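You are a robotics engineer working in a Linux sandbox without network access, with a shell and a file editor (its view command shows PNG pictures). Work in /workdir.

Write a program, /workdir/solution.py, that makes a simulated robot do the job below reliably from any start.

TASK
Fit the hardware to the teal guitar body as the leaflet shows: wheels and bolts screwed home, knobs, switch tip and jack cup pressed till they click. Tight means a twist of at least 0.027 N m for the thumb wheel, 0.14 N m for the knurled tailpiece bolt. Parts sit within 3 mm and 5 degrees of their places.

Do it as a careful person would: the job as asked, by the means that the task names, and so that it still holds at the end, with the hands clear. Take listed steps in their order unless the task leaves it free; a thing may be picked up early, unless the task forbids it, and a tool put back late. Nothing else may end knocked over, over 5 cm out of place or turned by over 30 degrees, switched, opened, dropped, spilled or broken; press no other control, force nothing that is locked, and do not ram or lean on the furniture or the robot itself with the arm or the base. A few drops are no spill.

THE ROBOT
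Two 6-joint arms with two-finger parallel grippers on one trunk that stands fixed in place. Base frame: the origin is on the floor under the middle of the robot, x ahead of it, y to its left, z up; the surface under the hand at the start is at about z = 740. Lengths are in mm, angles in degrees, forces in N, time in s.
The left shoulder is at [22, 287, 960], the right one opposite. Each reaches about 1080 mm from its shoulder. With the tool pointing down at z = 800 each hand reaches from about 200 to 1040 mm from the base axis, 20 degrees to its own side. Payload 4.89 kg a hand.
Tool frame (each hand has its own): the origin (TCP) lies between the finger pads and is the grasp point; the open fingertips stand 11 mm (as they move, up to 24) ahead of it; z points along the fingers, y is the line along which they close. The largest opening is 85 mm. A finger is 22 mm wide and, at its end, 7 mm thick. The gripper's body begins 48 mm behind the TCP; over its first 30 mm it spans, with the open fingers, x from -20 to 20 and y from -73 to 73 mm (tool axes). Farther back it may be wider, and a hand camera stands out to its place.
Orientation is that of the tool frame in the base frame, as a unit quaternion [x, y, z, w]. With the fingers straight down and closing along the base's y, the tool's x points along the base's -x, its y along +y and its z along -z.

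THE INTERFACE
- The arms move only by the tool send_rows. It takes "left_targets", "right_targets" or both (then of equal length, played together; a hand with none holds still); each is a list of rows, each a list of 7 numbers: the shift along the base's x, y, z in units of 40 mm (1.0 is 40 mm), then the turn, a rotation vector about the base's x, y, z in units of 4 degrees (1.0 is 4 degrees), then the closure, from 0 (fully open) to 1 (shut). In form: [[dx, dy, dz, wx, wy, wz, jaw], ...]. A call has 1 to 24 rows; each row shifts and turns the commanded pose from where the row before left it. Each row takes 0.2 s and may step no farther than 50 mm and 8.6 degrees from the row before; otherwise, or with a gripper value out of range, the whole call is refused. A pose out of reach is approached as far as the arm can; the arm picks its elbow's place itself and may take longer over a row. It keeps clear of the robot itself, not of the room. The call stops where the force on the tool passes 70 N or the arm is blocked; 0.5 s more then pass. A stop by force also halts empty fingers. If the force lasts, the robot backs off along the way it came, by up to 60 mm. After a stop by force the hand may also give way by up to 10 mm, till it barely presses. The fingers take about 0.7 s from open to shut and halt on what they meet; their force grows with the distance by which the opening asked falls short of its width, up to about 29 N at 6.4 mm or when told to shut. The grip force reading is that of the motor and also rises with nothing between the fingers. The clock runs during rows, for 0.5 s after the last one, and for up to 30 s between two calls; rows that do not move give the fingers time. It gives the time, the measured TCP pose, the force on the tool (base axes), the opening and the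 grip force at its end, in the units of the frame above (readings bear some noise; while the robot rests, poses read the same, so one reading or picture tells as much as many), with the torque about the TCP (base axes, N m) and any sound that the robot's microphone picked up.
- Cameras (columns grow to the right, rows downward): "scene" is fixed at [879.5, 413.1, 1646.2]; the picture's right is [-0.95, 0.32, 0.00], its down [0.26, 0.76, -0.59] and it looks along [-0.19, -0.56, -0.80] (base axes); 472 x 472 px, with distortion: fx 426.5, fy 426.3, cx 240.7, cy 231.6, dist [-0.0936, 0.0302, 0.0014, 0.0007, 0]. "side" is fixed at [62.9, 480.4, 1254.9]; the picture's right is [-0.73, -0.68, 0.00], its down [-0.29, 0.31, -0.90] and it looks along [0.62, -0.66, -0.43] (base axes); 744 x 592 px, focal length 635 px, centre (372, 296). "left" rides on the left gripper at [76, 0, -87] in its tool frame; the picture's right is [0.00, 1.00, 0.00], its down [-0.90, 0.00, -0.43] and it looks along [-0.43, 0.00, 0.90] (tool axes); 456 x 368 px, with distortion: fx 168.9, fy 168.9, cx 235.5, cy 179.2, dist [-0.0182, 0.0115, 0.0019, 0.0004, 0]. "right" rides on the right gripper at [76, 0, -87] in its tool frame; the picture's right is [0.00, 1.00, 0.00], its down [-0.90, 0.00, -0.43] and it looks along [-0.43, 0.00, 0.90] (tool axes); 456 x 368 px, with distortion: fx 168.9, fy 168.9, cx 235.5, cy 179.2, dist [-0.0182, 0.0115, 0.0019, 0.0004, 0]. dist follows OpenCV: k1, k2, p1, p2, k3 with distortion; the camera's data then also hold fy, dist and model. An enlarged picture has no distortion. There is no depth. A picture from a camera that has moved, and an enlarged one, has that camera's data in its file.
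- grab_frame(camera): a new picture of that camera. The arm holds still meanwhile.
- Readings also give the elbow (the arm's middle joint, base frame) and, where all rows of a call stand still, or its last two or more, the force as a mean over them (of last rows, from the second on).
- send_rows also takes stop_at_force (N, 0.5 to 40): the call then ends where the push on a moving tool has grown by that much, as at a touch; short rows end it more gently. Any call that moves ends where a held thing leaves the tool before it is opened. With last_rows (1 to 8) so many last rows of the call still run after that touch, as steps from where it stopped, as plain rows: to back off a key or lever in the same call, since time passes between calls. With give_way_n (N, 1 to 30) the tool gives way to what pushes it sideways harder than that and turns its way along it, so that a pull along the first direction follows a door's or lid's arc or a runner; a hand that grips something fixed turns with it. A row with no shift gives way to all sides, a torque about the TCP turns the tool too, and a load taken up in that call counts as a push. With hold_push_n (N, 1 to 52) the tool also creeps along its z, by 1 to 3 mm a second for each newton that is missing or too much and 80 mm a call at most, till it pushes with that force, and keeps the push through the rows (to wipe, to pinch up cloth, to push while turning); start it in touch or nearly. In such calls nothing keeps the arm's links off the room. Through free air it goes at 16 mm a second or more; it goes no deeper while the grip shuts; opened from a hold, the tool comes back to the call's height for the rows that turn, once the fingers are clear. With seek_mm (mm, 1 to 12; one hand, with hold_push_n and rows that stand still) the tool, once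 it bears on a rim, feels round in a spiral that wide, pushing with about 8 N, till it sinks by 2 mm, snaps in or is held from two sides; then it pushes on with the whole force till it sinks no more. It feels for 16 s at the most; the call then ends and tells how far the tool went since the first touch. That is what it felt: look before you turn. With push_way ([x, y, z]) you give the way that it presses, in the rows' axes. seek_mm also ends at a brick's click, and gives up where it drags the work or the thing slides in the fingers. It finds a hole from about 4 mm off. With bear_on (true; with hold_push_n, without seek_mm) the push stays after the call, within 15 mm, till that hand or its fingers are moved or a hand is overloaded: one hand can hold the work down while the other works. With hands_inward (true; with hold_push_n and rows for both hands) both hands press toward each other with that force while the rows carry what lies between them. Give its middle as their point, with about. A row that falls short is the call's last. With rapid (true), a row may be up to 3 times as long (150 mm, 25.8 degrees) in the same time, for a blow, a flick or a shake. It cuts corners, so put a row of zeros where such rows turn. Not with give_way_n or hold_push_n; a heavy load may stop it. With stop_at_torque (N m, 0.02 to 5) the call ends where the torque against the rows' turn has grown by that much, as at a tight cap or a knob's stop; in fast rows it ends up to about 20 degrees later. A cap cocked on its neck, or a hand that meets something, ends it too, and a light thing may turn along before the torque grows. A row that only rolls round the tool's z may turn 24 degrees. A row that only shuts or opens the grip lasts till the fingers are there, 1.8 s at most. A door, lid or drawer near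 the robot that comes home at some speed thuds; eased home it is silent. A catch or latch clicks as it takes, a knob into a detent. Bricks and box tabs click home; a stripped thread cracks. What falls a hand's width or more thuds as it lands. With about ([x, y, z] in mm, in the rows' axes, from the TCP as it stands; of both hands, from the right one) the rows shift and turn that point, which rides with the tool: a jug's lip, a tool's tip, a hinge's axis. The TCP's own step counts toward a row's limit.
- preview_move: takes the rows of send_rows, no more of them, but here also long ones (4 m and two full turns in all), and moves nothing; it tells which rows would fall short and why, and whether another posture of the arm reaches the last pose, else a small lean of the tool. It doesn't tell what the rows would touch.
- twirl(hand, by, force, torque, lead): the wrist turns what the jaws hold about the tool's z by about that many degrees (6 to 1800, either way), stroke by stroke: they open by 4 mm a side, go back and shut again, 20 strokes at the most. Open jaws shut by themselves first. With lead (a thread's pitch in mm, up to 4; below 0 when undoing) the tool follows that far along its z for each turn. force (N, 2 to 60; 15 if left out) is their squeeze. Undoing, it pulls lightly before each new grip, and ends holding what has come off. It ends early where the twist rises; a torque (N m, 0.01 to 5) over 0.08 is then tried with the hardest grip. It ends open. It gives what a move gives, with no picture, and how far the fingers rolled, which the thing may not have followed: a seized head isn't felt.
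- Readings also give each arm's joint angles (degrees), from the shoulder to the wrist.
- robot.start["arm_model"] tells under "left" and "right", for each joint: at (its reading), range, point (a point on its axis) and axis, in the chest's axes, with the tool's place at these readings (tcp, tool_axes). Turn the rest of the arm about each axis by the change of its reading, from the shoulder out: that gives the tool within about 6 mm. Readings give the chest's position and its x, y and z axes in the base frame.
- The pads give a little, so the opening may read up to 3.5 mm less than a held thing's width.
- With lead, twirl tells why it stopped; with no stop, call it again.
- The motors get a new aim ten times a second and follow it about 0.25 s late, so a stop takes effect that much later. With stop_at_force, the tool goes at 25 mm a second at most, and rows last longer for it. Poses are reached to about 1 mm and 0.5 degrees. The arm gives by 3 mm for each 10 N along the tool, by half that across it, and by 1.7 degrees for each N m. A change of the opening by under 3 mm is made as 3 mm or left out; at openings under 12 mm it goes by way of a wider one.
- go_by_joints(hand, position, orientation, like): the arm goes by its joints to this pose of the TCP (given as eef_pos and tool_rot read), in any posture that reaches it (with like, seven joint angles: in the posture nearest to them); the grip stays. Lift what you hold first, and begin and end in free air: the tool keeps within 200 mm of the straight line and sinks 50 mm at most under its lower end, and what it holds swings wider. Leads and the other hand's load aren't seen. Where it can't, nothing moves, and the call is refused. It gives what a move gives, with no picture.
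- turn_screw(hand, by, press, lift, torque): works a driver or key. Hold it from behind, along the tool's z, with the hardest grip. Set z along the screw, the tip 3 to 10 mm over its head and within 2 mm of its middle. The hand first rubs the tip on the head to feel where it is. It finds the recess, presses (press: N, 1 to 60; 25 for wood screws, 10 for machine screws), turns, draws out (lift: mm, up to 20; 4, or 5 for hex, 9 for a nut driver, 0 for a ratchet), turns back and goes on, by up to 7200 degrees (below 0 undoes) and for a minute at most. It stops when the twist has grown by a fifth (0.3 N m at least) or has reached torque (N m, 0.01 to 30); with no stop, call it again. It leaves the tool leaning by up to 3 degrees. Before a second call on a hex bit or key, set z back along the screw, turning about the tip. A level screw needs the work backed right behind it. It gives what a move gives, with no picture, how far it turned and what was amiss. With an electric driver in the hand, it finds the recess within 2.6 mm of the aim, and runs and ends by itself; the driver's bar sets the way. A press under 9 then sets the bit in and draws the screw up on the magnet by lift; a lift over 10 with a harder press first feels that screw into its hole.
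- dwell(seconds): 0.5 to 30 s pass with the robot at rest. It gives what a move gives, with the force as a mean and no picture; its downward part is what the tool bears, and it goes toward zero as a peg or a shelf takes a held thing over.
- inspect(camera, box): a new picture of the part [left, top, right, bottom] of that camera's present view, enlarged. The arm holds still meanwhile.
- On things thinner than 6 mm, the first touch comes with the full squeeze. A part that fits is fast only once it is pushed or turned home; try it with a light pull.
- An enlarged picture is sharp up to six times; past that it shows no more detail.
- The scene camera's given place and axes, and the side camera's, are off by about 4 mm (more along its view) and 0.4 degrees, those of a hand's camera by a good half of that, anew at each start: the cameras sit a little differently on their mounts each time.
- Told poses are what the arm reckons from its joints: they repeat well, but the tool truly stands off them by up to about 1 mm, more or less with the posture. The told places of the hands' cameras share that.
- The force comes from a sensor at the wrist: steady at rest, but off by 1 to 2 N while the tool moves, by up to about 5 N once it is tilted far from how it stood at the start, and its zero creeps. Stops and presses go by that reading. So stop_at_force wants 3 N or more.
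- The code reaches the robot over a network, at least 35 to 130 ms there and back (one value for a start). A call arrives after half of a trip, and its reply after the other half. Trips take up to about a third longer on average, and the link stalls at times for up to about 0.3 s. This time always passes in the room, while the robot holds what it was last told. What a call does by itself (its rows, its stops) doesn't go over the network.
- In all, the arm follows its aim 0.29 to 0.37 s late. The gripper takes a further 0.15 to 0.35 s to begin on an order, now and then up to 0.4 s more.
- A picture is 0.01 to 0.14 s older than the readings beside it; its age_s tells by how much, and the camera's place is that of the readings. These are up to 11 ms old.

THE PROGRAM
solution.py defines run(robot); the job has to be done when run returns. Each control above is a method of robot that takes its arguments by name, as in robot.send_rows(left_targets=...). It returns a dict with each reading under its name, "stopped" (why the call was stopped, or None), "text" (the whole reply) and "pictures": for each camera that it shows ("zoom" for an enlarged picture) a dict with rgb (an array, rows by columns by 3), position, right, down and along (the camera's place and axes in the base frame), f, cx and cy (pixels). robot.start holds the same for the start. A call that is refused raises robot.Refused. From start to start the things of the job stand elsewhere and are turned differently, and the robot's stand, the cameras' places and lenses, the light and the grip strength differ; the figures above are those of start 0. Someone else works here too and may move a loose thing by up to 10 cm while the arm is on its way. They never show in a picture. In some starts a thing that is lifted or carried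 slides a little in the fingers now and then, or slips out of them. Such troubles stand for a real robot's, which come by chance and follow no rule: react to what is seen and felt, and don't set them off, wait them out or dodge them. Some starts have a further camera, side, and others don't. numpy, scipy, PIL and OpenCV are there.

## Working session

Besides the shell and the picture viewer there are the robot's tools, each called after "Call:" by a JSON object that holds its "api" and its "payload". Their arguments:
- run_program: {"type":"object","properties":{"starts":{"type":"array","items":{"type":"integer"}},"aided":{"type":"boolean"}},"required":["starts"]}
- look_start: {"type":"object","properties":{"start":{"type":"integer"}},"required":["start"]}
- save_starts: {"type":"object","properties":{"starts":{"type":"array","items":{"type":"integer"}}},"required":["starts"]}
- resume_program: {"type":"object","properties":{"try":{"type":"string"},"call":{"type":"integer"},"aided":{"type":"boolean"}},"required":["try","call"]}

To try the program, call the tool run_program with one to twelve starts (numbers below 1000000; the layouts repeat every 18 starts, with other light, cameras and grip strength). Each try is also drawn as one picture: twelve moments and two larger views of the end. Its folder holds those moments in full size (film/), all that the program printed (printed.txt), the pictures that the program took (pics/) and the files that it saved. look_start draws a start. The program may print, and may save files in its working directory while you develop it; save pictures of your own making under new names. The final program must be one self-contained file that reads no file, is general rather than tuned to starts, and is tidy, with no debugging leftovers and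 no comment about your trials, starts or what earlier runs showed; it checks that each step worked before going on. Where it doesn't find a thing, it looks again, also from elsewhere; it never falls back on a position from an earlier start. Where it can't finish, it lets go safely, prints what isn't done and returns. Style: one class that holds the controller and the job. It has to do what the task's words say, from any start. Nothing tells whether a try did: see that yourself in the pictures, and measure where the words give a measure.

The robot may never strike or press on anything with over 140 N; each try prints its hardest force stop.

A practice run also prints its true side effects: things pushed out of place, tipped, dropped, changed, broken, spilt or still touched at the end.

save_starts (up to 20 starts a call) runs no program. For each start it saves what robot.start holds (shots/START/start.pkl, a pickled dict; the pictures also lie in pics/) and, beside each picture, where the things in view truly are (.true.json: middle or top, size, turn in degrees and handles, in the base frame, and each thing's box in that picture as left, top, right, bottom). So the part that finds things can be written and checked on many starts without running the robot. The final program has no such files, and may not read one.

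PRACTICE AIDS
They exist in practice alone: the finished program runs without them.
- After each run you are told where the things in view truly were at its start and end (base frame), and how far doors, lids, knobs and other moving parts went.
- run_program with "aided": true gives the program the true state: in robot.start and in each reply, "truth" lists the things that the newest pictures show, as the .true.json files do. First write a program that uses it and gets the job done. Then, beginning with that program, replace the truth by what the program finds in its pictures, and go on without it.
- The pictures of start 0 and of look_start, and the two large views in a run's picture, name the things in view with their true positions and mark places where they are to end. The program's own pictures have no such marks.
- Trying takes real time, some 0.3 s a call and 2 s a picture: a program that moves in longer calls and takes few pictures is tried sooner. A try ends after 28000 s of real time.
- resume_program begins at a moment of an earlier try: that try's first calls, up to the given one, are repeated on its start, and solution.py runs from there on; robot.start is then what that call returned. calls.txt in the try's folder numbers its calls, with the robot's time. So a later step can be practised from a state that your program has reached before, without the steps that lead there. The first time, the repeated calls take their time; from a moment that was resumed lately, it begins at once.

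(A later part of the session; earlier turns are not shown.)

```bash
cd /workdir && cat src/38_grasps.py src/40_motion.py
```

```text
# ---------------------------------------------------------------- grasps

YAWS = np.arange(-150, 151, 15)


def holds(part):
    """Where a part can be held: (frame at the top of the hold, width, depth, skew, shift along the fingers' width)."""
    model, slope = part.model, lean(part.pose)
    if model.long:
        level = np.degrees(np.arctan2(-part.pose[2, 1], part.pose[2, 2]))
        roll = 90 * round(level / 90)
        width, tall = (model.height, model.width) if roll % 180 else (model.width, model.height)
        top = tall - model.height + model.hold
        variants = [(skew, 0, 0) for skew in range(-45, 46, 15)] + [(0, shift, 0) for shift in (-31, -16, 16, 31)]
        variants += [(0, 0, twist) for twist in (-20, -10, 10, 20) if model is PICKUP]
        variants += [(0, shift, (level - roll) * share) for shift in (0, -20, 20) for share in (0.5, 1) if abs(level - roll) > 10]
        return [(part.pose @ frame(UP * model.height / 2, (roll + twist, 0, 0)) @ upright((shift, 0, top - tall / 2), flip + skew),
                 width, top - floor, abs(skew + twist), abs(shift))
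                for flip in (0, 180) for skew, shift, twist in variants for floor in ([0.68 * top] if roll else model.floors)]
    yaws = heading(part.pose[:3, 2]) + np.array([0, 180]) if 10 < slope < 170 else YAWS
    if 45 < slope < 135:
        return [(upright(apply(part.pose, UP * model.hold), yaw) @ frame((shift, 0, 0)), model.width, model.width / 2 - 1, 0, abs(shift))
                for yaw in yaws for shift in (0, -4, 4, -8, 8)]
    return [(upright(apply(part.pose, UP * (model.hold if slope < 90 else floor)), yaw), model.width, model.hold - floor, 0, 0)
            for yaw in yaws for floor in model.floors]


def grasps(part):
    """Tool poses that take a part, each with a cost. A tilted finger holds it with its lower corner."""
    holdings = holds(part)
    deepest = max(depth for _, _, depth, _, _ in holdings)
    for base, width, depth, skew, shift in holdings:
        span = width / np.cos(np.radians(skew)) + 22 * np.tan(np.radians(skew))
        for tilt in range(-45, 56, 5) if not shift or part.model.long else range(-20, 21, 5):
            sine, cosine = abs(np.sin(np.radians(tilt))), np.cos(np.radians(tilt))
            edge = min(11, 0.5 * depth / max(sine, 1e-3))
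            tool = base @ tool_pose((0, 0, 0), 0, tilt) @ frame((np.sign(tilt) * (11 - edge), 0,
                                                                 (depth - edge * sine) / cosine - fingertip(width)))
            yaw = wrap(heading(tool[:3, 1]) - 90)
            cost = 0.6 * (180 - lean(tool)) + 0.06 * abs(yaw) + 3 * skew + 1.5 * shift + 10 * (depth < deepest)
            yield SimpleNamespace(tool=tool, width=width, span=span, awry=skew or shift, cost=cost)


def site_goals(model, site):
    """The poses in which a part may be let go on its site."""
    return [site @ upright(UP * model.release, yaw) for yaw in range(0, 360, 180 if model.long else 15)]


def alike(one, other, turn=15):
    """Whether two poses are much the same, but for a half turn about z."""
    return norm((one - other)[:3, 3]) < 10 and abs(np.diag(one[:3, :3].T @ other[:3, :3])).min() > np.cos(np.radians(turn))


def release_opening(part, goal):
    """The opening that frees a part in this pose; one that is left on its edge needs room to fall flat."""
    return min(part.width + 6 + 2 * part.model.width * abs(np.sin(np.radians(lean(goal)))) * (play(part.model, goal) == FREE_PLAY), 85)


# ---------------------------------------------------------------- the robot

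HANDS, OTHER = ("right", "left"), {"right": "left", "left": "right"}
LIFT, ATTEMPTS = 45, 8
HUBS = [(0, -90), (-60, 0), (-100, 150)]
ARM_SKIN = 75 * unit(grid(range(-2, 3), range(-2, 3), range(-2, 1)))


class Trouble(Exception):
    """A step that did not work."""


def leg(start, end, stride=48):
    """Poses of an eased move, a row apart; the wrist never turns through its back."""
    first, last = tool_angles(start), tool_angles(end)
    yawed, tilted, leant = abs(last - first)
    rows = max(norm(end[:3, 3] - start[:3, 3]) / stride, np.hypot(yawed + leant, tilted) / 8.2)
    steps = np.linspace(0, 1, int(1.35 * rows) + 2)[1:]
    poses = []
    for share in 0.4 * steps + 0.3 * (1 - np.cos(np.pi * steps)):
        yaw, tilt, side = first + share * (last - first)
        poses.append(upright(start[:3, 3] + share * (end - start)[:3, 3], yaw) @ frame(turn=(0, tilt, 0))
                     @ frame(turn=(side, 0, 0)) @ frame(turn=(0, 180, 0)))
    return poses


def legs(way, stride=48):
    return [pose for start, end in zip(way, way[1:]) if not np.allclose(start, end, atol=0.01) for pose in leg(start, end, stride)]


def rolls(start, turn):
    """Poses, a row apart, of a roll about the tool's z."""
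    return [start @ frame(turn=(0, 0, part)) for part in np.linspace(0, turn, int(abs(turn) / 22) + 2)[1:]]


def closure_for(opening):
    return float(np.clip(1 - opening / 85, 0, 1))


class Fitter:
    """The controller and the job."""

    def __init__(self, robot):
        self.robot, self.state = robot, robot.start
        self.aim = {hand: self.pose(hand) for hand in HANDS}
        self.closure = dict.fromkeys(HANDS, 0.0)
        self.mount = {hand: inv(self.pose(hand)) @ camera_pose(robot.start["pictures"][hand]) for hand in HANDS}
        self.mount_error = dict.fromkeys(HANDS, frame())
        self.calibrated = set()
        self.body = self.mat = self.tray = self.leaflet = None
        self.table_end, self.bounds = MAP_CORNER[1], height_map([], [])
        self.loose, self.fitted, self.doubtful, self.failed = [], [], [], []
        self.hand, self.held, self.last_seen = None, None, None
        self.ready = self.clicked = False
        self.solved = {}

    # ---- moving

    def pose(self, hand):
        pose = frame(self.state[hand + "_eef_pos"])
        pose[:3, :3] = Rotation.from_quat(self.state[hand + "_tool_rot"]).as_matrix()
        return pose

    def note(self, reply):
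        self.state = reply
        self.clicked |= "snap" in reply["text"] or "click" in reply["text"]
        return reply["stopped"]

    def follow(self, hand, poses, still=0, **options):
        """Takes the tool through poses that lie a row apart; tells why it was stopped, if it was."""
        poses = [self.aim[hand]] + poses + (poses or [self.aim[hand]])[-1:] * still
        rows = [[*map(float, np.r_[(b - a)[:3, 3] / 40, turn_between(a, b) / 4]), self.closure[hand]]
                for a, b in zip(poses, poses[1:])]
        for k in range(0, len(rows), 24):
            if self.note(self.robot.send_rows(**{hand + "_targets": rows[k:k + 24]}, **options)):
                self.aim[hand] = self.pose(hand)
                return self.state["stopped"]
            self.aim[hand] = poses[:k + 25][-1]
        return None

    def move(self, hand, *targets, stride=48, still=0):
        """A move in free air. The aim is kept in step with the readings, whose scatter is averaged out."""
        if stopped := self.follow(hand, legs([self.aim[hand], *targets], stride), still):
            raise Trouble(f"the arm was stopped ({stopped})")
        aim, pose = self.aim[hand], self.pose(hand)
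        if still:
            shift, turn = (error * (1 if norm(error) > scatter else 0.35)
                           for error, scatter in (((pose - aim)[:3, 3], 1.4), (turn_between(aim, pose), 0.8)))
            self.debug("   off", (pose - aim)[:3, 3], turn_between(aim, pose))
            self.aim[hand] = frame(aim[:3, 3] + shift, turn) @ shifted(aim, -aim[:3, 3])
            if norm(shift) > 8:
                raise Trouble("the arm does not get there")

    def rise(self, height, stride=25, still=0):
        self.move(self.hand, raised(self.aim[self.hand], height), stride=stride, still=still)

    def sink(self, height, step, force):
        """Lowers the TCP straight to a height; tells whether it met something on the way."""
        hand, start = self.hand, self.aim[self.hand]
        drop = start[2, 3] - height
        depths = np.linspace(0, drop, int(abs(drop) / step) + 2)[1:]
        met = self.follow(hand, [raised(start, -depth) for depth in depths], stop_at_force=force)
        if met and "as was asked" in met:
            self.aim[hand] = raised(start, self.pose(hand)[2, 3] - start[2, 3])
        return bool(met)

    def set_jaws(self, opening):
        self.closure[self.hand] = closure_for(opening)
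        self.follow(self.hand, [], still=1)
        return self.state[self.hand + "_width"]

    # ---- keeping clear

    def faces(self):
        """Corners of the level faces above the table, the uppermost first."""
        faces = [(self.body, *face) for face in BODY_FACES] + [(self.tray, TRAY_OUTLINE, 0), (self.mat, MAT_OUTLINE, 0)]
        return [apply(pose, [(x, y, z) for x, y in corners]) for pose, corners, z in faces if pose is not None]

    def standing(self, without=None):
        """Poses and models of all that is known to stand on the table, the tray and the body."""
        things = [(part.pose, part.model) for part in self.loose if part is not without]
        things += [] if self.tray is None else [(self.tray, PEGS)]
        return things + [(self.body @ frame(at), model) for at, model in STUDS + self.fitted if self.body is not None]

    def relief(self, without=None):
        """Map of the heights of the things, in cells of 1 mm."""
        return height_map(self.faces(), self.standing(without))

    def terrain(self, without=None, margin=0):
        """Map of the heights to keep clear of: the things, with a margin round them, the leaflet and the walls."""
        terrain = grown(self.relief(without), margin)
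        if self.leaflet is None:
            return terrain
        heights = np.maximum(terrain, height_map([], [(self.leaflet, LEAFLET)]))
        column, row = cells((self.leaflet[0, 3] + 210, self.table_end - 15))
        heights[:row] = heights[:, column:] = 2000
        return heights

    def reaches(self, hand, pose):
        """Whether the arm gets there, well inside its limits and with its links clear of the room and of the other hand."""
        key, chest = (hand, pose.round(2).tobytes()), np.array(self.state["chest position"])
        if key not in self.solved:
            self.solved[key] = arm_solve(self.robot.start["arm_model"][hand], shifted(pose, -chest))
        if self.solved[key] is None:
            return False
        angles, points = self.solved[key]
        elbow, wrist, knuckle, flange = points[3:] + chest
        links = np.vstack([np.linspace(elbow, wrist, 8), knuckle, flange - 100 * pose[:3, 2]])
        return (angles[3] > 18 and abs(angles[6]) < 168 and 25 < abs(angles[5]) < 155
                and min(elbow[1], wrist[1], knuckle[1], flange[1]) > self.table_end + 68
                and norm((np.vstack([links, flange, pose[:3, 3]]) - self.home(OTHER[hand])[:3, 3])[:, :2], axis=1).min() > 170
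                and clearance(self.bounds, (links[:, None] + ARM_SKIN).reshape(-1, 3)) > 0)

    def route(self, hand, target, opening=None):
        """Corners of a clear way for the hand and what it holds, or None. Both ends are met from above."""
        start, width = self.aim[hand], self.state[hand + "_width"]
        terrain = self.terrain(self.held, 10)
        points = hand_points(min(width, opening or width), max(width, opening or width))
        if self.held:
            points = np.vstack([points, apply(self.held.in_hand, self.held.model.points[::3])])

        def high(pose, height):
            return raised(pose, max(height - apply(pose, points)[:, 2].min(), 0))

        def over(pose, place):
            return shifted(pose, (*(place - pose[:3, 3])[:2], 0))

        ways = [[high(start, z), high(target, z)] for z in (TABLE + 55, TABLE + 85, TABLE + 130)]
        for at in HUBS if self.body is not None else ():
            hub = apply(self.body, (*at, 0))
            ways += [[first, over(first, hub), over(last, hub), last] for first, last in ways[1:3]]
        for way in ways:
            swept = np.vstack([apply(pose, points) for pose in legs(way, 12) or way])
            if clearance(terrain, swept) > 10 and all(self.reaches(hand, pose) for pose in legs(way)[1:]):
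                return way + [target]
        return None

    def travel(self, hand, target, opening=None):
        """Brings a hand to a pose in free air, after the other one has made room; sets the jaws on the way."""
        if hand != self.hand:
            self.park(OTHER[hand])
            self.hand = hand
        way = self.route(hand, target, opening)
        if way is None:
            raise Trouble("there is no clear way")
        if opening is not None and abs(opening - self.state[hand + "_width"]) > 1.5:
            if not np.allclose(way[0], self.aim[hand]):
                self.move(hand, way[0])
            self.closure[hand] = closure_for(opening)
        self.move(hand, *way, stride=32 if self.held else 48, still=1)

    def home(self, hand):
        y = 420 if hand == "left" else -350 if self.leaflet is None else max(-480, self.table_end + 220)
        return tool_pose((480 if hand == "left" else 400, y, 1000))

    def park(self, hand):
        if norm((self.home(hand) - self.aim[hand])[:3, 3]) > 20:
            self.move(hand, *self.route(hand, self.home(hand)) or [raised(self.aim[hand], 100)])

    # ---- looking

    def look(self, hand, points, margin, terrain=None):
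        """Enlarged picture of some points and a margin (mm) round them."""
        lens, tool = self.robot.start["pictures"][hand], self.pose(hand)
        local = apply(inv(tool @ self.mount[hand] @ self.mount_error[hand]), np.atleast_2d(points))
        low, high = ((local[:, :2] + side * margin) / local[:, 2:] * lens["f"] + (lens["cx"], lens["cy"]) for side in (-1, 1))
        size = np.array(lens["rgb"].shape[1::-1])
        extent = size * np.clip(((high.max(axis=0) - low.min(axis=0)) / size).max(), 1 / 6, 1) / 2
        middle = np.clip((high.max(axis=0) + low.min(axis=0)) / 2, extent, size - extent)
        picture = self.robot.inspect(camera=hand, box=[*map(float, np.r_[middle - extent, middle + extent])])["pictures"]["zoom"]
        camera = camera_pose(picture)
        camera[:3, 3] = tool[:3, 3] - camera[:3, :3] @ inv(self.mount[hand])[:3, 3]
        screens = [placed(planes, tool) for planes in finger_hulls(self.state[hand + "_width"])]
        return make_view(picture, camera @ self.mount_error[hand], screens, terrain)

    def viewpoint(self, point, distance, yaw, tilt=0, slant=15):
        """Tool pose whose camera sees a point from a distance, slant degrees off the tool's z."""
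        pose = tool_pose(point, yaw, tilt)
        ray = np.array([-np.sin(np.radians(slant)), 0, np.cos(np.radians(slant))])
        return pose @ frame(-ray * distance - self.mount["right"][:3, 3])

    def calibrate(self, hand):
        """Finds how the hand's camera really sits by seeing the tailpiece holes from several sides."""
        sightings = []
        for yaws, distance in (((0, 20, -20), 320), ((0, 20, -20), 160), ((80, 60, 40), 160), ((-80, -60, -40), 160)):
            poses = [self.viewpoint(self.body[:3, 3], distance, yaw, tilt, 25) for tilt in (0, -15, -25) for yaw in yaws]
            pose = next((pose for pose in poses if self.reaches(hand, pose) and self.route(hand, pose)), None)
            if pose is not None:
                self.travel(hand, pose, 85)
                view = self.look(hand, apply(self.body, HOLE_PAIR.points), 14)
                found, score = locate([view], HOLE_PAIR, [raised(self.body, z) for z in range(-9, 10, 2)], 14, (5, 5, 6, 0, 0, 2))
                self.debug('holes', (found - self.body)[:3, 3], score, view=view, fits=[(HOLE_PAIR, found)])
                if score > 0.5:
                    sightings.append((view, *traced(view, HOLE_PAIR, found)))
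        if len(sightings) < 3:
            raise Trouble("the tailpiece holes are not to be seen")

        def misfit(x):
            errors = [x[:6] / (2, 2, 4, 0.2, 0.2, 0.2)]
            for view, points, pixels, normals in sightings:
                moved = SimpleNamespace(**{**vars(view), "pose": view.pose @ frame(x[:3], x[3:6])})
                body = self.body @ upright((*x[6:8], 0), x[8])
                errors.append(((project(moved, apply(body, points)) - pixels) * normals).sum(axis=1))
            return np.concatenate(errors)

        x = least_squares(misfit, np.zeros(9), loss="soft_l1").x
        self.debug("calibrate", hand, len(sightings), x, np.std(misfit(x)))
        self.mount_error[hand] = self.mount_error[hand] @ frame(x[:3], x[3:6])
        self.body = self.body @ upright((*x[6:8], 0), x[8])
        self.calibrated.add(hand)
```

```bash
cd /workdir && cat src/45_survey.py
```

```text
    # ---- surveying

    def overlook(self, point, distance, yaws=(0, -45, 45, -90, 90)):
        """Brings a hand's camera over a point."""
        hands = sorted(HANDS, key=lambda hand: abs(point[1] - (250 if hand == "left" else -350)) - 150 * (hand == self.hand))
        for tilt, yaw, hand in itertools.product((0, -10, -20, -30), yaws, [self.hand] if self.held else hands):
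            pose = self.viewpoint(point, distance, yaw, tilt, 7)
            if self.reaches(hand, pose) and self.route(hand, pose):
                self.travel(hand, pose, None if self.held else 85)
                return
        raise Trouble("there is no place to look from")

    def top_view(self, point, half):
        tiles = [apply(frame(point), grid((0, x), (0, y), [0])) for x in (-half, half) for y in (-half, half)]
        return mosaic([self.look(self.hand, tile, 6) for tile in tiles], point, half)

    def glimpse_body(self):
        """Finds the body roughly with any camera, with the arms moved aside if they hide it."""
        pictures = self.robot.start["pictures"]
        for _ in range(2):
            pose, score = max((rough_body(make_view(picture, camera_pose(picture))) for picture in pictures.values()),
                              key=lambda fit: fit[1])
            self.debug("glimpse", pose[:2, 3], heading(pose[:3, 0]), score)
            if score > 0.5:
                self.body = pose
                return
            for hand in HANDS:
                self.park(hand)
            pictures = {camera: self.robot.grab_frame(camera=camera)["pictures"][camera] for camera in pictures}
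        raise Trouble("the body is not to be seen")

    def find_body(self):
        """Measures the body's pose from above."""
        model = assembly(STUDS + self.fitted, BODY_MARKS)
        for yaws in ((0, 20, -20), (40, 0), (-40, 0)):
            middle = apply(self.body, BODY_MIDDLE)
            self.overlook(middle, 400, yaws)
            view = self.look(self.hand, middle, 240)
            rough, cover = rough_body(view)
            poses = [swivelled(rough, BODY_MIDDLE, yaw) for yaw in range(-4, 5)]
            pose, score = locate([view], model, poses, 16, (8, 8, 3, 0, 0, 2))
            self.debug("body", (pose - self.body)[:3, 3], heading(pose[:3, 0]), cover, score, view=view)
            if cover > 0.4:
                self.body = upright((*pose[:2, 3], TABLE + BODY_HEIGHT), heading(pose[:3, 0]))
                if score > 0.5:
                    return
        raise Trouble("the body is not to be seen")

    def find_bounds(self):
        """Finds the leaflet and the table's end, to keep clear of them."""
        middle = apply(self.body, BODY_MIDDLE)
        for yaws in ((0, 20, -20), (30, 0), (-30, 0)):
            self.overlook(middle, 400, yaws)
            self.set_jaws(0)
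            view = self.look(self.hand, middle, 2000)
            (leaflet, score), (end, clarity) = find_leaflet(view, middle[0] + 170), find_table_end(view, middle)
            self.debug("bounds", leaflet[:2, 3], heading(leaflet[:3, 0]), score, end, clarity, view=view)
            if min(score, clarity) > 0.4:
                self.leaflet, self.table_end = leaflet, end
                self.bounds = np.maximum(self.terrain(), TABLE + TRAY_HEIGHT) + PICKUP.height
                return
        raise Trouble("the leaflet or the table's end is not to be seen")

    def find_tray(self, view, point):
        """Looks for the tray, and tells its two ends apart by the parts on it."""
        poses = [upright((*point[:2], TABLE + TRAY_HEIGHT), yaw) for yaw in range(0, 180, 3)]
        pose, score = locate([view], TRAY, poses, 110, (5, 5, 2, 0, 0, 3))
        ends = [upright((*pose[:2, 3], TABLE + TRAY_HEIGHT), heading(pose[:3, 0]) + turn) for turn in (0, 180)]
        self.debug("tray", pose[:2, 3], heading(pose[:3, 0]), score)
        if score > 0.55 and self.tray is not None:
            self.tray = min(ends, key=lambda end: norm(turn_between(self.tray, end)))
        elif score > 0.55:
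            seated = [sum(locate([view], model, [end @ seat], 3, play(model, seat), 1)[1] > 0.6 for model, seat in TRAY_SEATS)
                      for end in ends]
            self.tray = ends[np.argmax(seated)] if max(seated) > 1 else None

    def missing(self, model):
        return model.count - sum(part.model is model for part in self.loose) - sum(other is model for _, other in self.fitted)

    def is_new(self, part):
        return self.missing(part.model) and not any(overlap(part, other) for other in self.loose)

    def enter(self, part):
        if self.is_new(part):
            self.loose.append(part)
            self.debug("enter", part.model.name, middle_of(part.model, part.pose), lean(part.pose), part.score)

    def rest_place(self, view, pixel, height):
        """The spot under a point that shows at a pixel, at some height over the face that it rests on."""
        for corners in self.faces():
            point = on_plane(view, pixel, corners[0, 2] + height)
            if cv2.pointPolygonTest(corners[:, :2].astype(np.float32), tuple(point[:2]), False) > 0:
                return point - UP * height
        return on_plane(view, pixel, TABLE + height) - UP * height

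    def likenesses(self, view):
        """For each missing kind of part, how far each pixel may belong to one: no wood, no teal and no known thing."""
        tone, light = tones(view)
        foreign = np.clip((abs(tone - 1.05) - 0.25) / 0.2, 0, 1) * ~teal(view.lab)
        foreign = cv2.morphologyEx(foreign, cv2.MORPH_CLOSE, np.ones((5, 5)))
        for pose, model in self.standing() + [(self.leaflet, LEAFLET)]:
            known = cv2.dilate(silhouette(view, model, pose), np.ones((3, 3)))
            foreign *= 1 - known
            if model is PICKUP and known.any():
                odd = known * ~teal(view.lab) * (norm(view.lab - np.percentile(view.lab[known > 0], 60, axis=0), axis=2) > 16)
                on_top = cv2.morphologyEx(odd, cv2.MORPH_OPEN, np.ones((13, 13))) > 0
                foreign[on_top] = light[on_top] = 1
        return [(model, foreign if model is BLACK_KNOB else foreign * np.clip((light - 0.4) / 0.15, 0, 1))
                for model in HARDWARE if self.missing(model)]

    def spots(self, view, likeness, model, tilt):
        """Places, yaws and scores at which a part may rest at a tilt."""
        height = middle_of(model, resting(model, tilt, 0))[2]
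        found = [(self.rest_place(view, pixel, height), yaw, score) for pixel, yaw, score in blobs(view, likeness, model, tilt, model.count + 2)]
        return [spot for spot in found if spot[0][1] > self.table_end]

    def trials(self, view, likeness, model):
        """Groups of poses worth fitting for a part, each as (poses, radius, handicap)."""
        for rank, tilt in enumerate(model.rests[:1] if model.long else model.rests):
            turns = range(-8, 9, 4) if model.long else (-20, 0, 20, 160, 180, 200) if tilt % 180 else [0]
            for spot, yaw, _ in self.spots(view, likeness, model, tilt):
                yield [shifted(resting(model, tilt, yaw + turn), spot) for turn in turns], 7, 0.15 * rank
        for poses in LEANING_WHEELS if model is WHEEL and self.tray is not None else ():
            yield [self.tray @ pose for pose in poses], 2, -0.1

    def candidates(self, view):
        """Missing parts that a view from above seems to show, scored by their edges and their colour."""
        for model, likeness in self.likenesses(view):
            for poses, radius, handicap in self.trials(view, likeness, model):
                pose, score = locate([view], model, poses, radius, play(model, poses[0]), 2)
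                mask = silhouette(view, model, pose)
                if score > 0.45 and in_sight(view, apply(pose, model.points)).mean() > 0.9 and colour_fits(view, model, mask):
                    yield SimpleNamespace(model=model, pose=pose, score=score + (stencil(mask) * likeness).sum() - handicap)

    def look_down(self, place):
        """A view from above on a place. The tray is looked for in it, if it is unknown or has moved."""
        point = np.array([*place[:2], TABLE])
        self.overlook(point, 420)
        view = self.top_view(point, 205)
        self.debug("survey", point, view=view)
        if self.tray is None or is_gone(view, TRAY, self.tray):
            self.find_tray(view, point)
        return view

    def enter_seated(self, view):
        """Enters the parts that a view shows on their seats in the tray."""
        for model, seat in TRAY_SEATS if self.tray is not None else ():
            pose, score = locate([view], model, [self.tray @ seat], 3, play(model, seat), 2)
            if score > 0.6 and norm((pose - self.tray @ seat)[:2, 3]) < 3:
                self.enter(SimpleNamespace(model=model, pose=pose, score=score + 1))

    def survey(self, places):
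        """Looks down on some places and enters the parts that show there. Where in doubt, a piece of a long part is no small one."""
        views = []
        for place in places:
            with suppress(Trouble):
                views.append(self.look_down(apply(self.body, (*place, 0))))
        for view in views:
            self.enter_seated(view)
        for least, bonus in ((SURE, 0), (1.05, 1)):
            parts = [part for view in views for part in self.candidates(view) if part.score > least]
            for part in sorted(parts, key=lambda part: -part.score - bonus * part.model.long):
                self.enter(part)

    def suspects(self, view):
        """Missing parts that a view from above may show in any attitude, each with its other likely poses."""
        terrain = self.relief()
        for model, likeness in self.likenesses(view):
            spots = sorted((spot for tilt in model.rests for spot in self.spots(view, likeness, model, tilt)), key=lambda spot: -spot[2])
            spots = [spot for k, spot in enumerate(spots) if all(norm(spot[0] - other[0]) > 12 for other in spots[:k])]
            for spot, yaw, _ in spots[:3]:
                poses = [shifted(pose, spot) for pose in attitudes(model, yaw)]
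                poses += [on_top for pose in poses if 4 < ((on_top := settled(terrain, model, pose)) - pose)[2, 3] < 50]
                fits = []
                for others in filter(None, (scan(view, model, poses, radius, 30, 1) for radius in (9, 3))):
                    pose, score = locate([view], model, others[:8], 1, FREE_PLAY, 6)
                    if score > 0.35 and colour_fits(view, model, mask := silhouette(view, model, pose)):
                        fits.append(SimpleNamespace(model=model, pose=pose, others=others, score=score + (stencil(mask) * likeness).sum()))
                yield from sorted(fits, key=lambda fit: fit.score)[-1:]

    def side_views(self, point, margin):
        """Two close views of a point, from sides that lie well apart."""
        views, terrain = [], self.relief()
        for tilt, yaw in itertools.product((0, -15, 15, 30), (-60, 60, 0, -120, 120, -90, 90, -30, 30)):
            pose = self.viewpoint(point, 215, yaw, tilt, 22)
            ray = unit(apply(pose, self.mount[self.hand][:3, 3]) - point)
            if (len(views) < 2 and all(ray @ unit(view.pose[:3, 3] - point) < 0.85 for view in views)
                    and self.reaches(self.hand, pose) and self.route(self.hand, pose)):
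                self.travel(self.hand, pose, 85)
                views.append(self.look(self.hand, point, margin, terrain))
        if not views:
            raise Trouble("there is no place to look from")
        return views

    def examine(self, part, top):
        """Finds from close by how a suspected part lies, and adds to its score; that falls to 0 if it is no such part."""
        model = part.model
        views = self.side_views(middle_of(model, part.pose), model.radius + model.height / 2 + 18)
        part.pose, score = fit_fallen(top, views, model, [part.pose] + part.others)
        least = all_round(views, model, part.pose)
        self.debug("examine", model.name, middle_of(model, part.pose), lean(part.pose), least, score, part.score, views=views, fits=[(model, part.pose)])
        part.score = (part.score + least) * (score > model.clear and least > 0.25)

    def doubts(self, part):
        return sum(other.model is part.model and overlap(part, other) for other in self.doubtful)

    def search(self, place):
        """Looks down on a place for the parts that have gone missing, however they lie."""
        view = self.look_down(place)
        self.loose = [part for part in self.loose if not is_gone(view, part.model, part.pose)]
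        self.enter_seated(view)
        for part in sorted(self.suspects(view), key=lambda part: -part.score):
            if part.score > 0.75 and self.doubts(part) < 2 and self.is_new(part):
                self.examine(part, view)
                if part.score > 1.7:
                    self.enter(part)
                else:
                    self.doubtful.append(part)

    def find(self, model, site):
        """A loose part of a kind; those that are missing are looked for, first where one was last seen."""
        places = [apply(self.body, (*at, 0)) for at in LOOKOUTS + MORE_LOOKOUTS]
        if self.last_seen is not None:
            places = sorted(places + [self.last_seen], key=lambda place: norm((place - self.last_seen)[:2]))
        while places and self.missing(model):
            with suppress(Trouble):
                self.search(places.pop(0))
        for part in sorted(self.doubtful, key=lambda part: -part.score):
            if part.model is model and part.score > SURE and not any(other.model is model for other in self.loose):
                self.enter(part)
        parts = [part for part in self.loose if part.model is model]
        if not parts:
            self.loose, self.doubtful = [part for part in self.loose if part.score > SURE], []
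            raise Trouble("it is nowhere to be seen")
        return min(parts, key=lambda part: norm((part.pose - site)[:2, 3]))
```

```bash
cd /workdir && cat src/50_handling.py
```

```text
    # ---- planning

    def room_for(self, terrain, tool, width, opening):
        return clearance(terrain, apply(tool, hand_points(width, opening))) > 0.3

    def works_at(self, hand, terrain, tool, width, opening):
        """Whether a hand can come down to a pose and work its fingers there."""
        return (abs(tool_angles(tool)[0]) < 165 and self.room_for(terrain, tool, width, opening)
                and self.reaches(hand, tool) and self.reaches(hand, raised(tool, LIFT + 10)))

    def delivery(self, hand, terrain, part, goals):
        """The one of these poses in which a hand can best leave a part that it holds, or None."""
        for goal in sorted(goals, key=lambda goal: -round((goal @ inv(part.in_hand))[1, 1], 2)):
            tool = goal @ inv(part.in_hand)
            if lean(tool) > 180 - part.model.steepest and self.works_at(hand, terrain, tool, part.width, release_opening(part, goal)):
                return goal
        return None

    def way_to(self, part, terrain, goals, plain=False, near=False):
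        """Hand, grasp and opening with which a part can be taken to one of the goals, or None."""
        stances, options = {goal[2, :3].round(2).tobytes(): goal for goal in goals}.values(), []
        for grasp in grasps(part) if goals else ():
            in_hand = gripped(part, grasp.tool)
            slant = min(180 - lean(goal @ inv(in_hand)) for goal in stances)
            if slant < 21 and not grasp.awry if plain else slant < part.model.steepest:
                cost = grasp.cost + slant + 30 * sum(alike(grasp.tool, tool) for tool in self.failed)
                options += [(cost + extra + (12 if near else 4) * (hand != self.hand), hand, grasp, in_hand, min(grasp.span + gap, 85), margin)
                            for hand in HANDS for gap, margin, extra in ((14, 4, 0), (6, 4, 8), (6, 0, 20))]
        for _, hand, grasp, in_hand, opening, margin in sorted(options, key=lambda option: option[0]):
            held = SimpleNamespace(model=part.model, in_hand=in_hand, width=grasp.width)
            if (self.works_at(hand, terrain, grasp.tool, grasp.width, opening + margin) and self.delivery(hand, terrain, held, goals) is not None
                    and self.route(hand, raised(grasp.tool, LIFT), opening)):
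                return SimpleNamespace(hand=hand, tool=grasp.tool, width=grasp.width, opening=opening, goals=goals, final=plain)
        return None

    def vacant(self, terrain, model, poses, points):
        """Those of a part's poses in which these points of it lie well within a bare piece of the body's top."""
        maps = [grown(terrain, side * (12 if model.long else 3)) for side in (-1, 1)]
        return [pose for pose in poses if all(abs(ground(heights, apply(pose, points)) - self.body[2, 3]).max() < 1 for heights in maps)]

    def spares(self, part, terrain, stances, yaws=range(0, 360, 15)):
        """Poses in which a part can be left in one of these stances on a spare place, the nearest first."""
        places = sorted((self.body @ frame((*at, 0)) for at in SPARE_PLACES), key=lambda place: norm((place - part.pose)[:2, 3]))
        poses = [place @ upright((0, 0, 0), yaw) @ stance for place in places for yaw in yaws for stance in stances
                 if part is self.held or norm((place - part.pose)[:2, 3]) > 25 or abs(lean(stance) - lean(part.pose)) > 10]
        return self.vacant(terrain, part.model, poses, part.model.points[::5])

    def stages(self, part, terrain):
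        """Sets of poses on the body that bring a part nearer to standing free, the best first.

        A long part that lies on its side is rolled most of the way up across the body's edge, where the lower finger has room.
        """
        model, side = part.model, 90 * round(lean(part.pose) / 90)
        yield (standing := self.spares(part, terrain, [frame(UP * max(0.5 - model.floors[0], 0))]))
        if model.long and side:
            ledges = self.vacant(terrain, model, [self.body @ ledge for ledge in LEDGES], model.points[model.points[:, 0] < -15])
            yield [ledge @ resting(model, way * (side - 62), yaw) for ledge in ledges for way in (-1, 1) for yaw in (0, 180)]
        for tilt in (tilt for tilt in model.rests if tilt % 180 and not model.long):
            for pose in self.spares(part, terrain, [resting(model, tilt, 0)], (120, -120, 90, -90)):
                if self.way_to(SimpleNamespace(model=model, pose=pose), terrain, standing):
                    yield [pose, pose @ upright((0, 0, 0), 180)]
        if side:
            yield self.spares(part, terrain, [resting(model, way * side, 0) for way in (-1, 1)])

    def plan(self, part, site, near):
        """How to take a part: straight to its site if that can be done, or else a stage nearer to that; or None."""
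        terrain = self.terrain(part)
        plans = itertools.chain([self.way_to(part, terrain, site_goals(part.model, site), True, near)] if lean(part.pose) < 10 else [],
                                (self.way_to(part, terrain, goals, False, near) for goals in self.stages(part, terrain)))
        return next(filter(None, plans), None)

    # ---- handling

    def sight(self, part):
        """Looks at a loose part from close by and corrects its pose; tells whether it is there."""
        model, lying = part.model, 45 < lean(part.pose) < 135 and not part.model.long
        view = self.look(self.hand, apply(part.pose, model.points), 14, self.relief(part))
        yaws = range(-12, 13, 3) if model.long else range(-20, 21, 10) if lying else [0]
        fits = [locate([view], model, [swivelled(part.pose, UP * model.height / 2, end + yaw) for yaw in yaws],
                       14, play(model, part.pose)) for end in ((0, 180) if lying else (0,))]
        pose, score = max(fits, key=lambda fit: fit[1])
        if play(model, part.pose) == FREE_PLAY:
            pose, score = likeliest([view], model, [pose, *fit_rests([view], model, part.pose)])
        self.debug("sight", model.name, (pose - part.pose)[:3, 3], lean(pose), score, view=view, fits=[(model, pose)])
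        if score > model.clear - 0.05:
            part.pose = pose
        return score > model.clear - 0.05

    def lose(self, part):
        self.loose = [other for other in self.loose if other is not part]
        self.last_seen, self.held, part.score = part.pose[:3, 3], None, 0

    def escapes(self, part, terrain):
        """Ways in which a part can be slid toward open ground within reach, each as (gain, way, distance)."""
        points, middle = apply(part.pose, part.model.points), middle_of(part.model, part.pose)
        level, found = np.percentile(ground(terrain, points), 20), []
        higher = terrain > level + (4 if (ground(terrain, points) > level + 2).mean() > 0.02 else 2)
        room = np.minimum(cv2.distanceTransform((terrain < level + 6).astype(np.uint8), cv2.DIST_L2, 3), 40)

        def merit(shift):
            return ground(room, points + shift).mean() - 0.3 * max(norm((middle + shift)[:2]) - 1000, 0)

        for way in (upright(middle, yaw) for yaw in range(0, 360, 10)):
            stale, options = sum(alike(way, other, 35) and way[:3, 0] @ other[:3, 0] > 0 for other in self.failed), []
            for distance in range(10, 121, 10):
                shift = way[:3, 0] * distance
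                if (ground(higher, points + shift).mean() > ground(higher, points).mean() + 0.03
                        or ground(terrain, middle + shift + way[:3, 0] * 15) < level - 4):
                    break
                options.append((merit(shift) - merit(0) - 0.05 * distance, distance))
            found += [(gain - 8 * stale, way, distance) for gain, distance in sorted(options[2:])[-1:] if gain > -8]
        return found

    def touches(self, part, way, press):
        """Poses of the shut fingers that slide a part along a way: behind it, or on its top if they are to press."""
        points = apply(inv(way) @ part.pose, part.model.points)
        point = points[abs(points[:, 1]) < 11, 0].min() - 13, 0, np.interp(0.35, (0, 1), np.sort(points[:, 2])[[0, -1]])
        yaws = heading(way[:3, 0]) + np.arange(0, 360, 90)
        if press:
            point, yaws = (0, 0, points[norm(points[:, :2], axis=1) < part.model.width * 0.6, 2].max()), YAWS
        for tilt, yaw in itertools.product((0, 20, -20, 40, -40, -55), sorted(wrap(yaws), key=abs)):
            yield tool_pose(apply(way, point), yaw, tilt) @ frame((11 * np.sign(tilt), 0, -fingertip(0)))

    def slide(self, part):
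        """Slides a part that can't be taken toward open ground. A push is surer than a drag by its top, which the mat resists."""
        terrain, with_part = self.terrain(part), self.terrain()
        on_mat = (ground(terrain, apply(part.pose, part.model.points)) == self.mat[2, 3]).any()
        options = itertools.product(self.escapes(part, terrain), [0] if on_mat else [0, 2.8])
        for (_, way, distance), press in sorted(options, key=lambda option: 4 * option[1] - option[0][0]):
            for tool, hand in itertools.product(self.touches(part, way, press), HANDS):
                path = [shifted(tool, way[:3, 0] * step) for step in range(0, distance + 1, 10)]
                if ((press or self.room_for(with_part, tool, 0, 0)) and all(self.works_at(hand, terrain, pose, 0, 4) for pose in path)
                        and self.route(hand, raised(tool, 35), 0)):
                    self.debug("slide", hand, tool[:3, 3], way[:3, 0] * distance, tool_angles(tool), press)
                    self.failed.append(way)
                    self.travel(hand, raised(tool, 35), 0)
                    if self.sink(tool[2, 3] - 1.5 * press, 2.5, 3):
                        self.rise(-2.8)
                    self.follow(hand, leg(self.aim[hand], shifted(self.aim[hand], way[:3, 0] * distance), 6), stop_at_force=5 + 2 * press)
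                    part.pose = shifted(part.pose, (self.aim[hand] - tool)[:3, 3])
                    return self.move(hand, shifted(self.aim[hand], way[:3, 0] * (press - 2.8) + UP * 10), stride=10)
        raise Trouble("there is no way to take it")

    def approach(self, part, site):
        """Brings a hand over a part; gives a plan for it that a close look has borne out."""
        for attempt in range(4):
            plan, expected = self.plan(part, site, attempt > 0), part.pose
            if plan is None:
                self.slide(part)
                raise Trouble("it lies too awkwardly")
            self.debug("plan", plan.hand, tool_angles(plan.tool), plan.tool[:3, 3], plan.opening, plan.final, lean(plan.goals[0]))
            self.failed.append(plan.tool)
            self.travel(plan.hand, raised(plan.tool, LIFT), plan.opening)
            self.failed.pop()
            if not self.sight(part):
                self.doubtful.append(part)
                raise Trouble("it is no longer there")
            plan.tool = part.pose @ inv(expected) @ plan.tool
            if (norm(turn_between(expected, part.pose)) < 6
                    and self.room_for(self.terrain(part), raised(plan.tool, 0.5), plan.width, plan.opening)):
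                return plan
        raise Trouble("it does not lie still")

    def close_on(self, part, plan):
        """Comes down on a part and shuts the fingers on it, once more if they had to turn it first."""
        hand, tool = self.hand, plan.tool
        self.failed.append(tool)
        self.move(hand, raised(tool, 30), raised(tool, 14), stride=25)
        for last in (False, False, False, True):
            if self.sink(tool[2, 3], 3.5, 5):
                if self.pose(hand)[2, 3] > tool[2, 3] + 3.5:
                    raise Trouble("the fingers met something")
                self.rise(1.2)
            width = self.set_jaws(0)
            if last or width < plan.width + 1.2 and self.pose(hand)[2, 3] < self.aim[hand][2, 3] + 2:
                break
            self.set_jaws(width + 7)
            self.aim[hand] = self.pose(hand)
        if not -4.5 < width - plan.width < max(3, 0.2 * plan.width * (not plan.final)):
            self.set_jaws(plan.opening)
            raise Trouble("the fingers did not close on it")
        self.failed.pop()
        part.in_hand, part.width = gripped(part, self.pose(hand)), plan.width

    def take(self, part, site):
        """Picks a part up and gives the plan that was followed. If that fails, the part has to be found anew."""
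        try:
            self.close_on(part, plan := self.approach(part, site))
        except Trouble:
            self.lose(part)
            raise
        self.held = part
        self.rise(25, 10)
        return plan

    def still_held(self):
        return self.state[self.hand + "_width"] > self.held.width - 5

    def check_hold(self):
        """Measures how the held part sits between the fingers; tells whether it could be made out."""
        part, tool = self.held, self.pose(self.hand)
        model, expected = part.model, tool @ part.in_hand
        if not self.still_held():
            raise Trouble("it slipped out of the fingers")
        view = self.look(self.hand, apply(expected, model.points), 6)
        thin = model.height < 6
        spread = (2, 1, 0.7, 1 + 3 * thin, 2, 2 * model.long)
        pose, score = locate([view], model, [expected], 7, spread)
        slid = [raised(expected, -drop) @ frame(turn=(roll, tilt, 0)) for drop in range(-2, 9, 2)
                for tilt in range(-12, 13, 4) for roll in (range(-15, 16, 5) if thin else [0])]
        other, other_score = locate([view], model, slid, 7, spread, 6)
        self.debug("   slid", (inv(expected) @ other)[:3, 3], turn_between(np.eye(4), inv(expected) @ other), other_score, score)
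        if other_score > score + 0.08:
            pose, score = other, other_score
        self.debug("hold", model.name, (inv(expected) @ pose)[:3, 3], turn_between(np.eye(4), inv(expected) @ pose), score, view=view, fits=[(model, pose)])
        if score > 0.35:
            part.in_hand = inv(tool) @ pose
        return score > 0.35

    def sight_site(self, site, feature):
        """Pose of a site, from a close look at the feature that stands there."""
        view = self.look(self.hand, apply(site, feature.points), 8)
        view.screens += [placed(planes, self.pose(self.hand) @ self.held.in_hand) for planes in self.held.model.hulls]
        pose, score = locate([view], feature, [site], 10, (3, 3, 0.5, 0, 0, 1 * self.held.model.long))
        self.debug("site", (pose - site)[:3, 3], turn_between(site, pose)[2], score, view=view, fits=[(feature, pose)])
        if score < 0.35:
            raise Trouble("its site is not to be seen")
        if norm((pose - site)[:2, 3]) > 3:
            self.body = shifted(self.body, (*(pose - site)[:2, 3], 0))
        return pose

    def bring(self, site, feature):
        """Carries the held part to just over its site."""
        part, hand, model = self.held, self.hand, self.held.model
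        goal = self.delivery(hand, self.terrain(part), part, site_goals(model, site))
        if goal is None:
            self.set_aside()
            raise Trouble("its site is out of reach")
        hover = raised(goal @ inv(part.in_hand), max(model.entry + 18, 40) - model.release)
        aside = hover[:3, 1] * (model.width / 2 + 32) if model.long else np.cross(hover[:3, 1], UP) * 12
        self.travel(hand, next((pose for pose in (shifted(hover, aside), shifted(hover, -aside)) if self.reaches(hand, pose)), hover))
        if not self.check_hold():
            self.set_aside()
            raise Trouble("it sits badly in the fingers")
        entry = raised(self.sight_site(site, feature) @ inv(site) @ goal @ inv(part.in_hand), model.entry - model.release)
        self.move(hand, raised(entry, max(14, 34 - model.entry)), raised(entry, 3), stride=20)

    def foot(self):
        """Height of the held part's foot over the body."""
        return (self.pose(self.hand) @ self.held.in_hand)[2, 3] - self.body[2, 3]

    def let_go(self, opening=None):
        part, self.held = self.held, None
        part.pose = self.pose(self.hand) @ part.in_hand
        self.set_jaws(opening or part.width + 6)

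    def set_down(self, goals):
        """Leaves the held part in one of these poses on the body, to be taken anew. A long part left on its edge falls over."""
        part, hand = self.held, self.hand
        goal = self.delivery(hand, self.terrain(part) - 1, part, goals)
        if goal is None:
            raise Trouble("there is no place to set it down")
        self.travel(hand, raised(goal @ inv(part.in_hand), 40))
        on_edge = play(part.model, goal) == FREE_PLAY
        if not on_edge:
            self.check_hold()
        tool, gap = goal @ inv(part.in_hand), apply(goal, part.model.points)[:, 2].min() - self.body[2, 3]
        self.move(hand, raised(tool, 10), stride=20)
        self.sink(tool[2, 3] - 4 * (gap < 0.5), 1.5, 3)
        self.let_go(release_opening(part, goal))
        part.pose = raised(goal, -gap)
        self.move(hand, self.aim[hand] @ frame(-UP * (25 + 20 * on_edge)), stride=10)
        if on_edge:
            self.lose(part)

    def set_aside(self):
        """Gets rid of the held part on a spare place."""
        part, terrain = self.held, self.terrain(self.held)
        part.pose = self.pose(self.hand) @ part.in_hand
        self.set_down(next((goals for goals in self.stages(part, terrain) if self.delivery(self.hand, terrain, part, goals) is not None), []))

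    def fetch(self, model, site):
        """Takes a part, if need be by way of the spare places, so that it can go straight to its site."""
        for _ in range(5):
            plan = self.take(self.find(model, site), site)
            if plan.final:
                return
            self.set_down(plan.goals)
        raise Trouble("there is no good hold on it")
```

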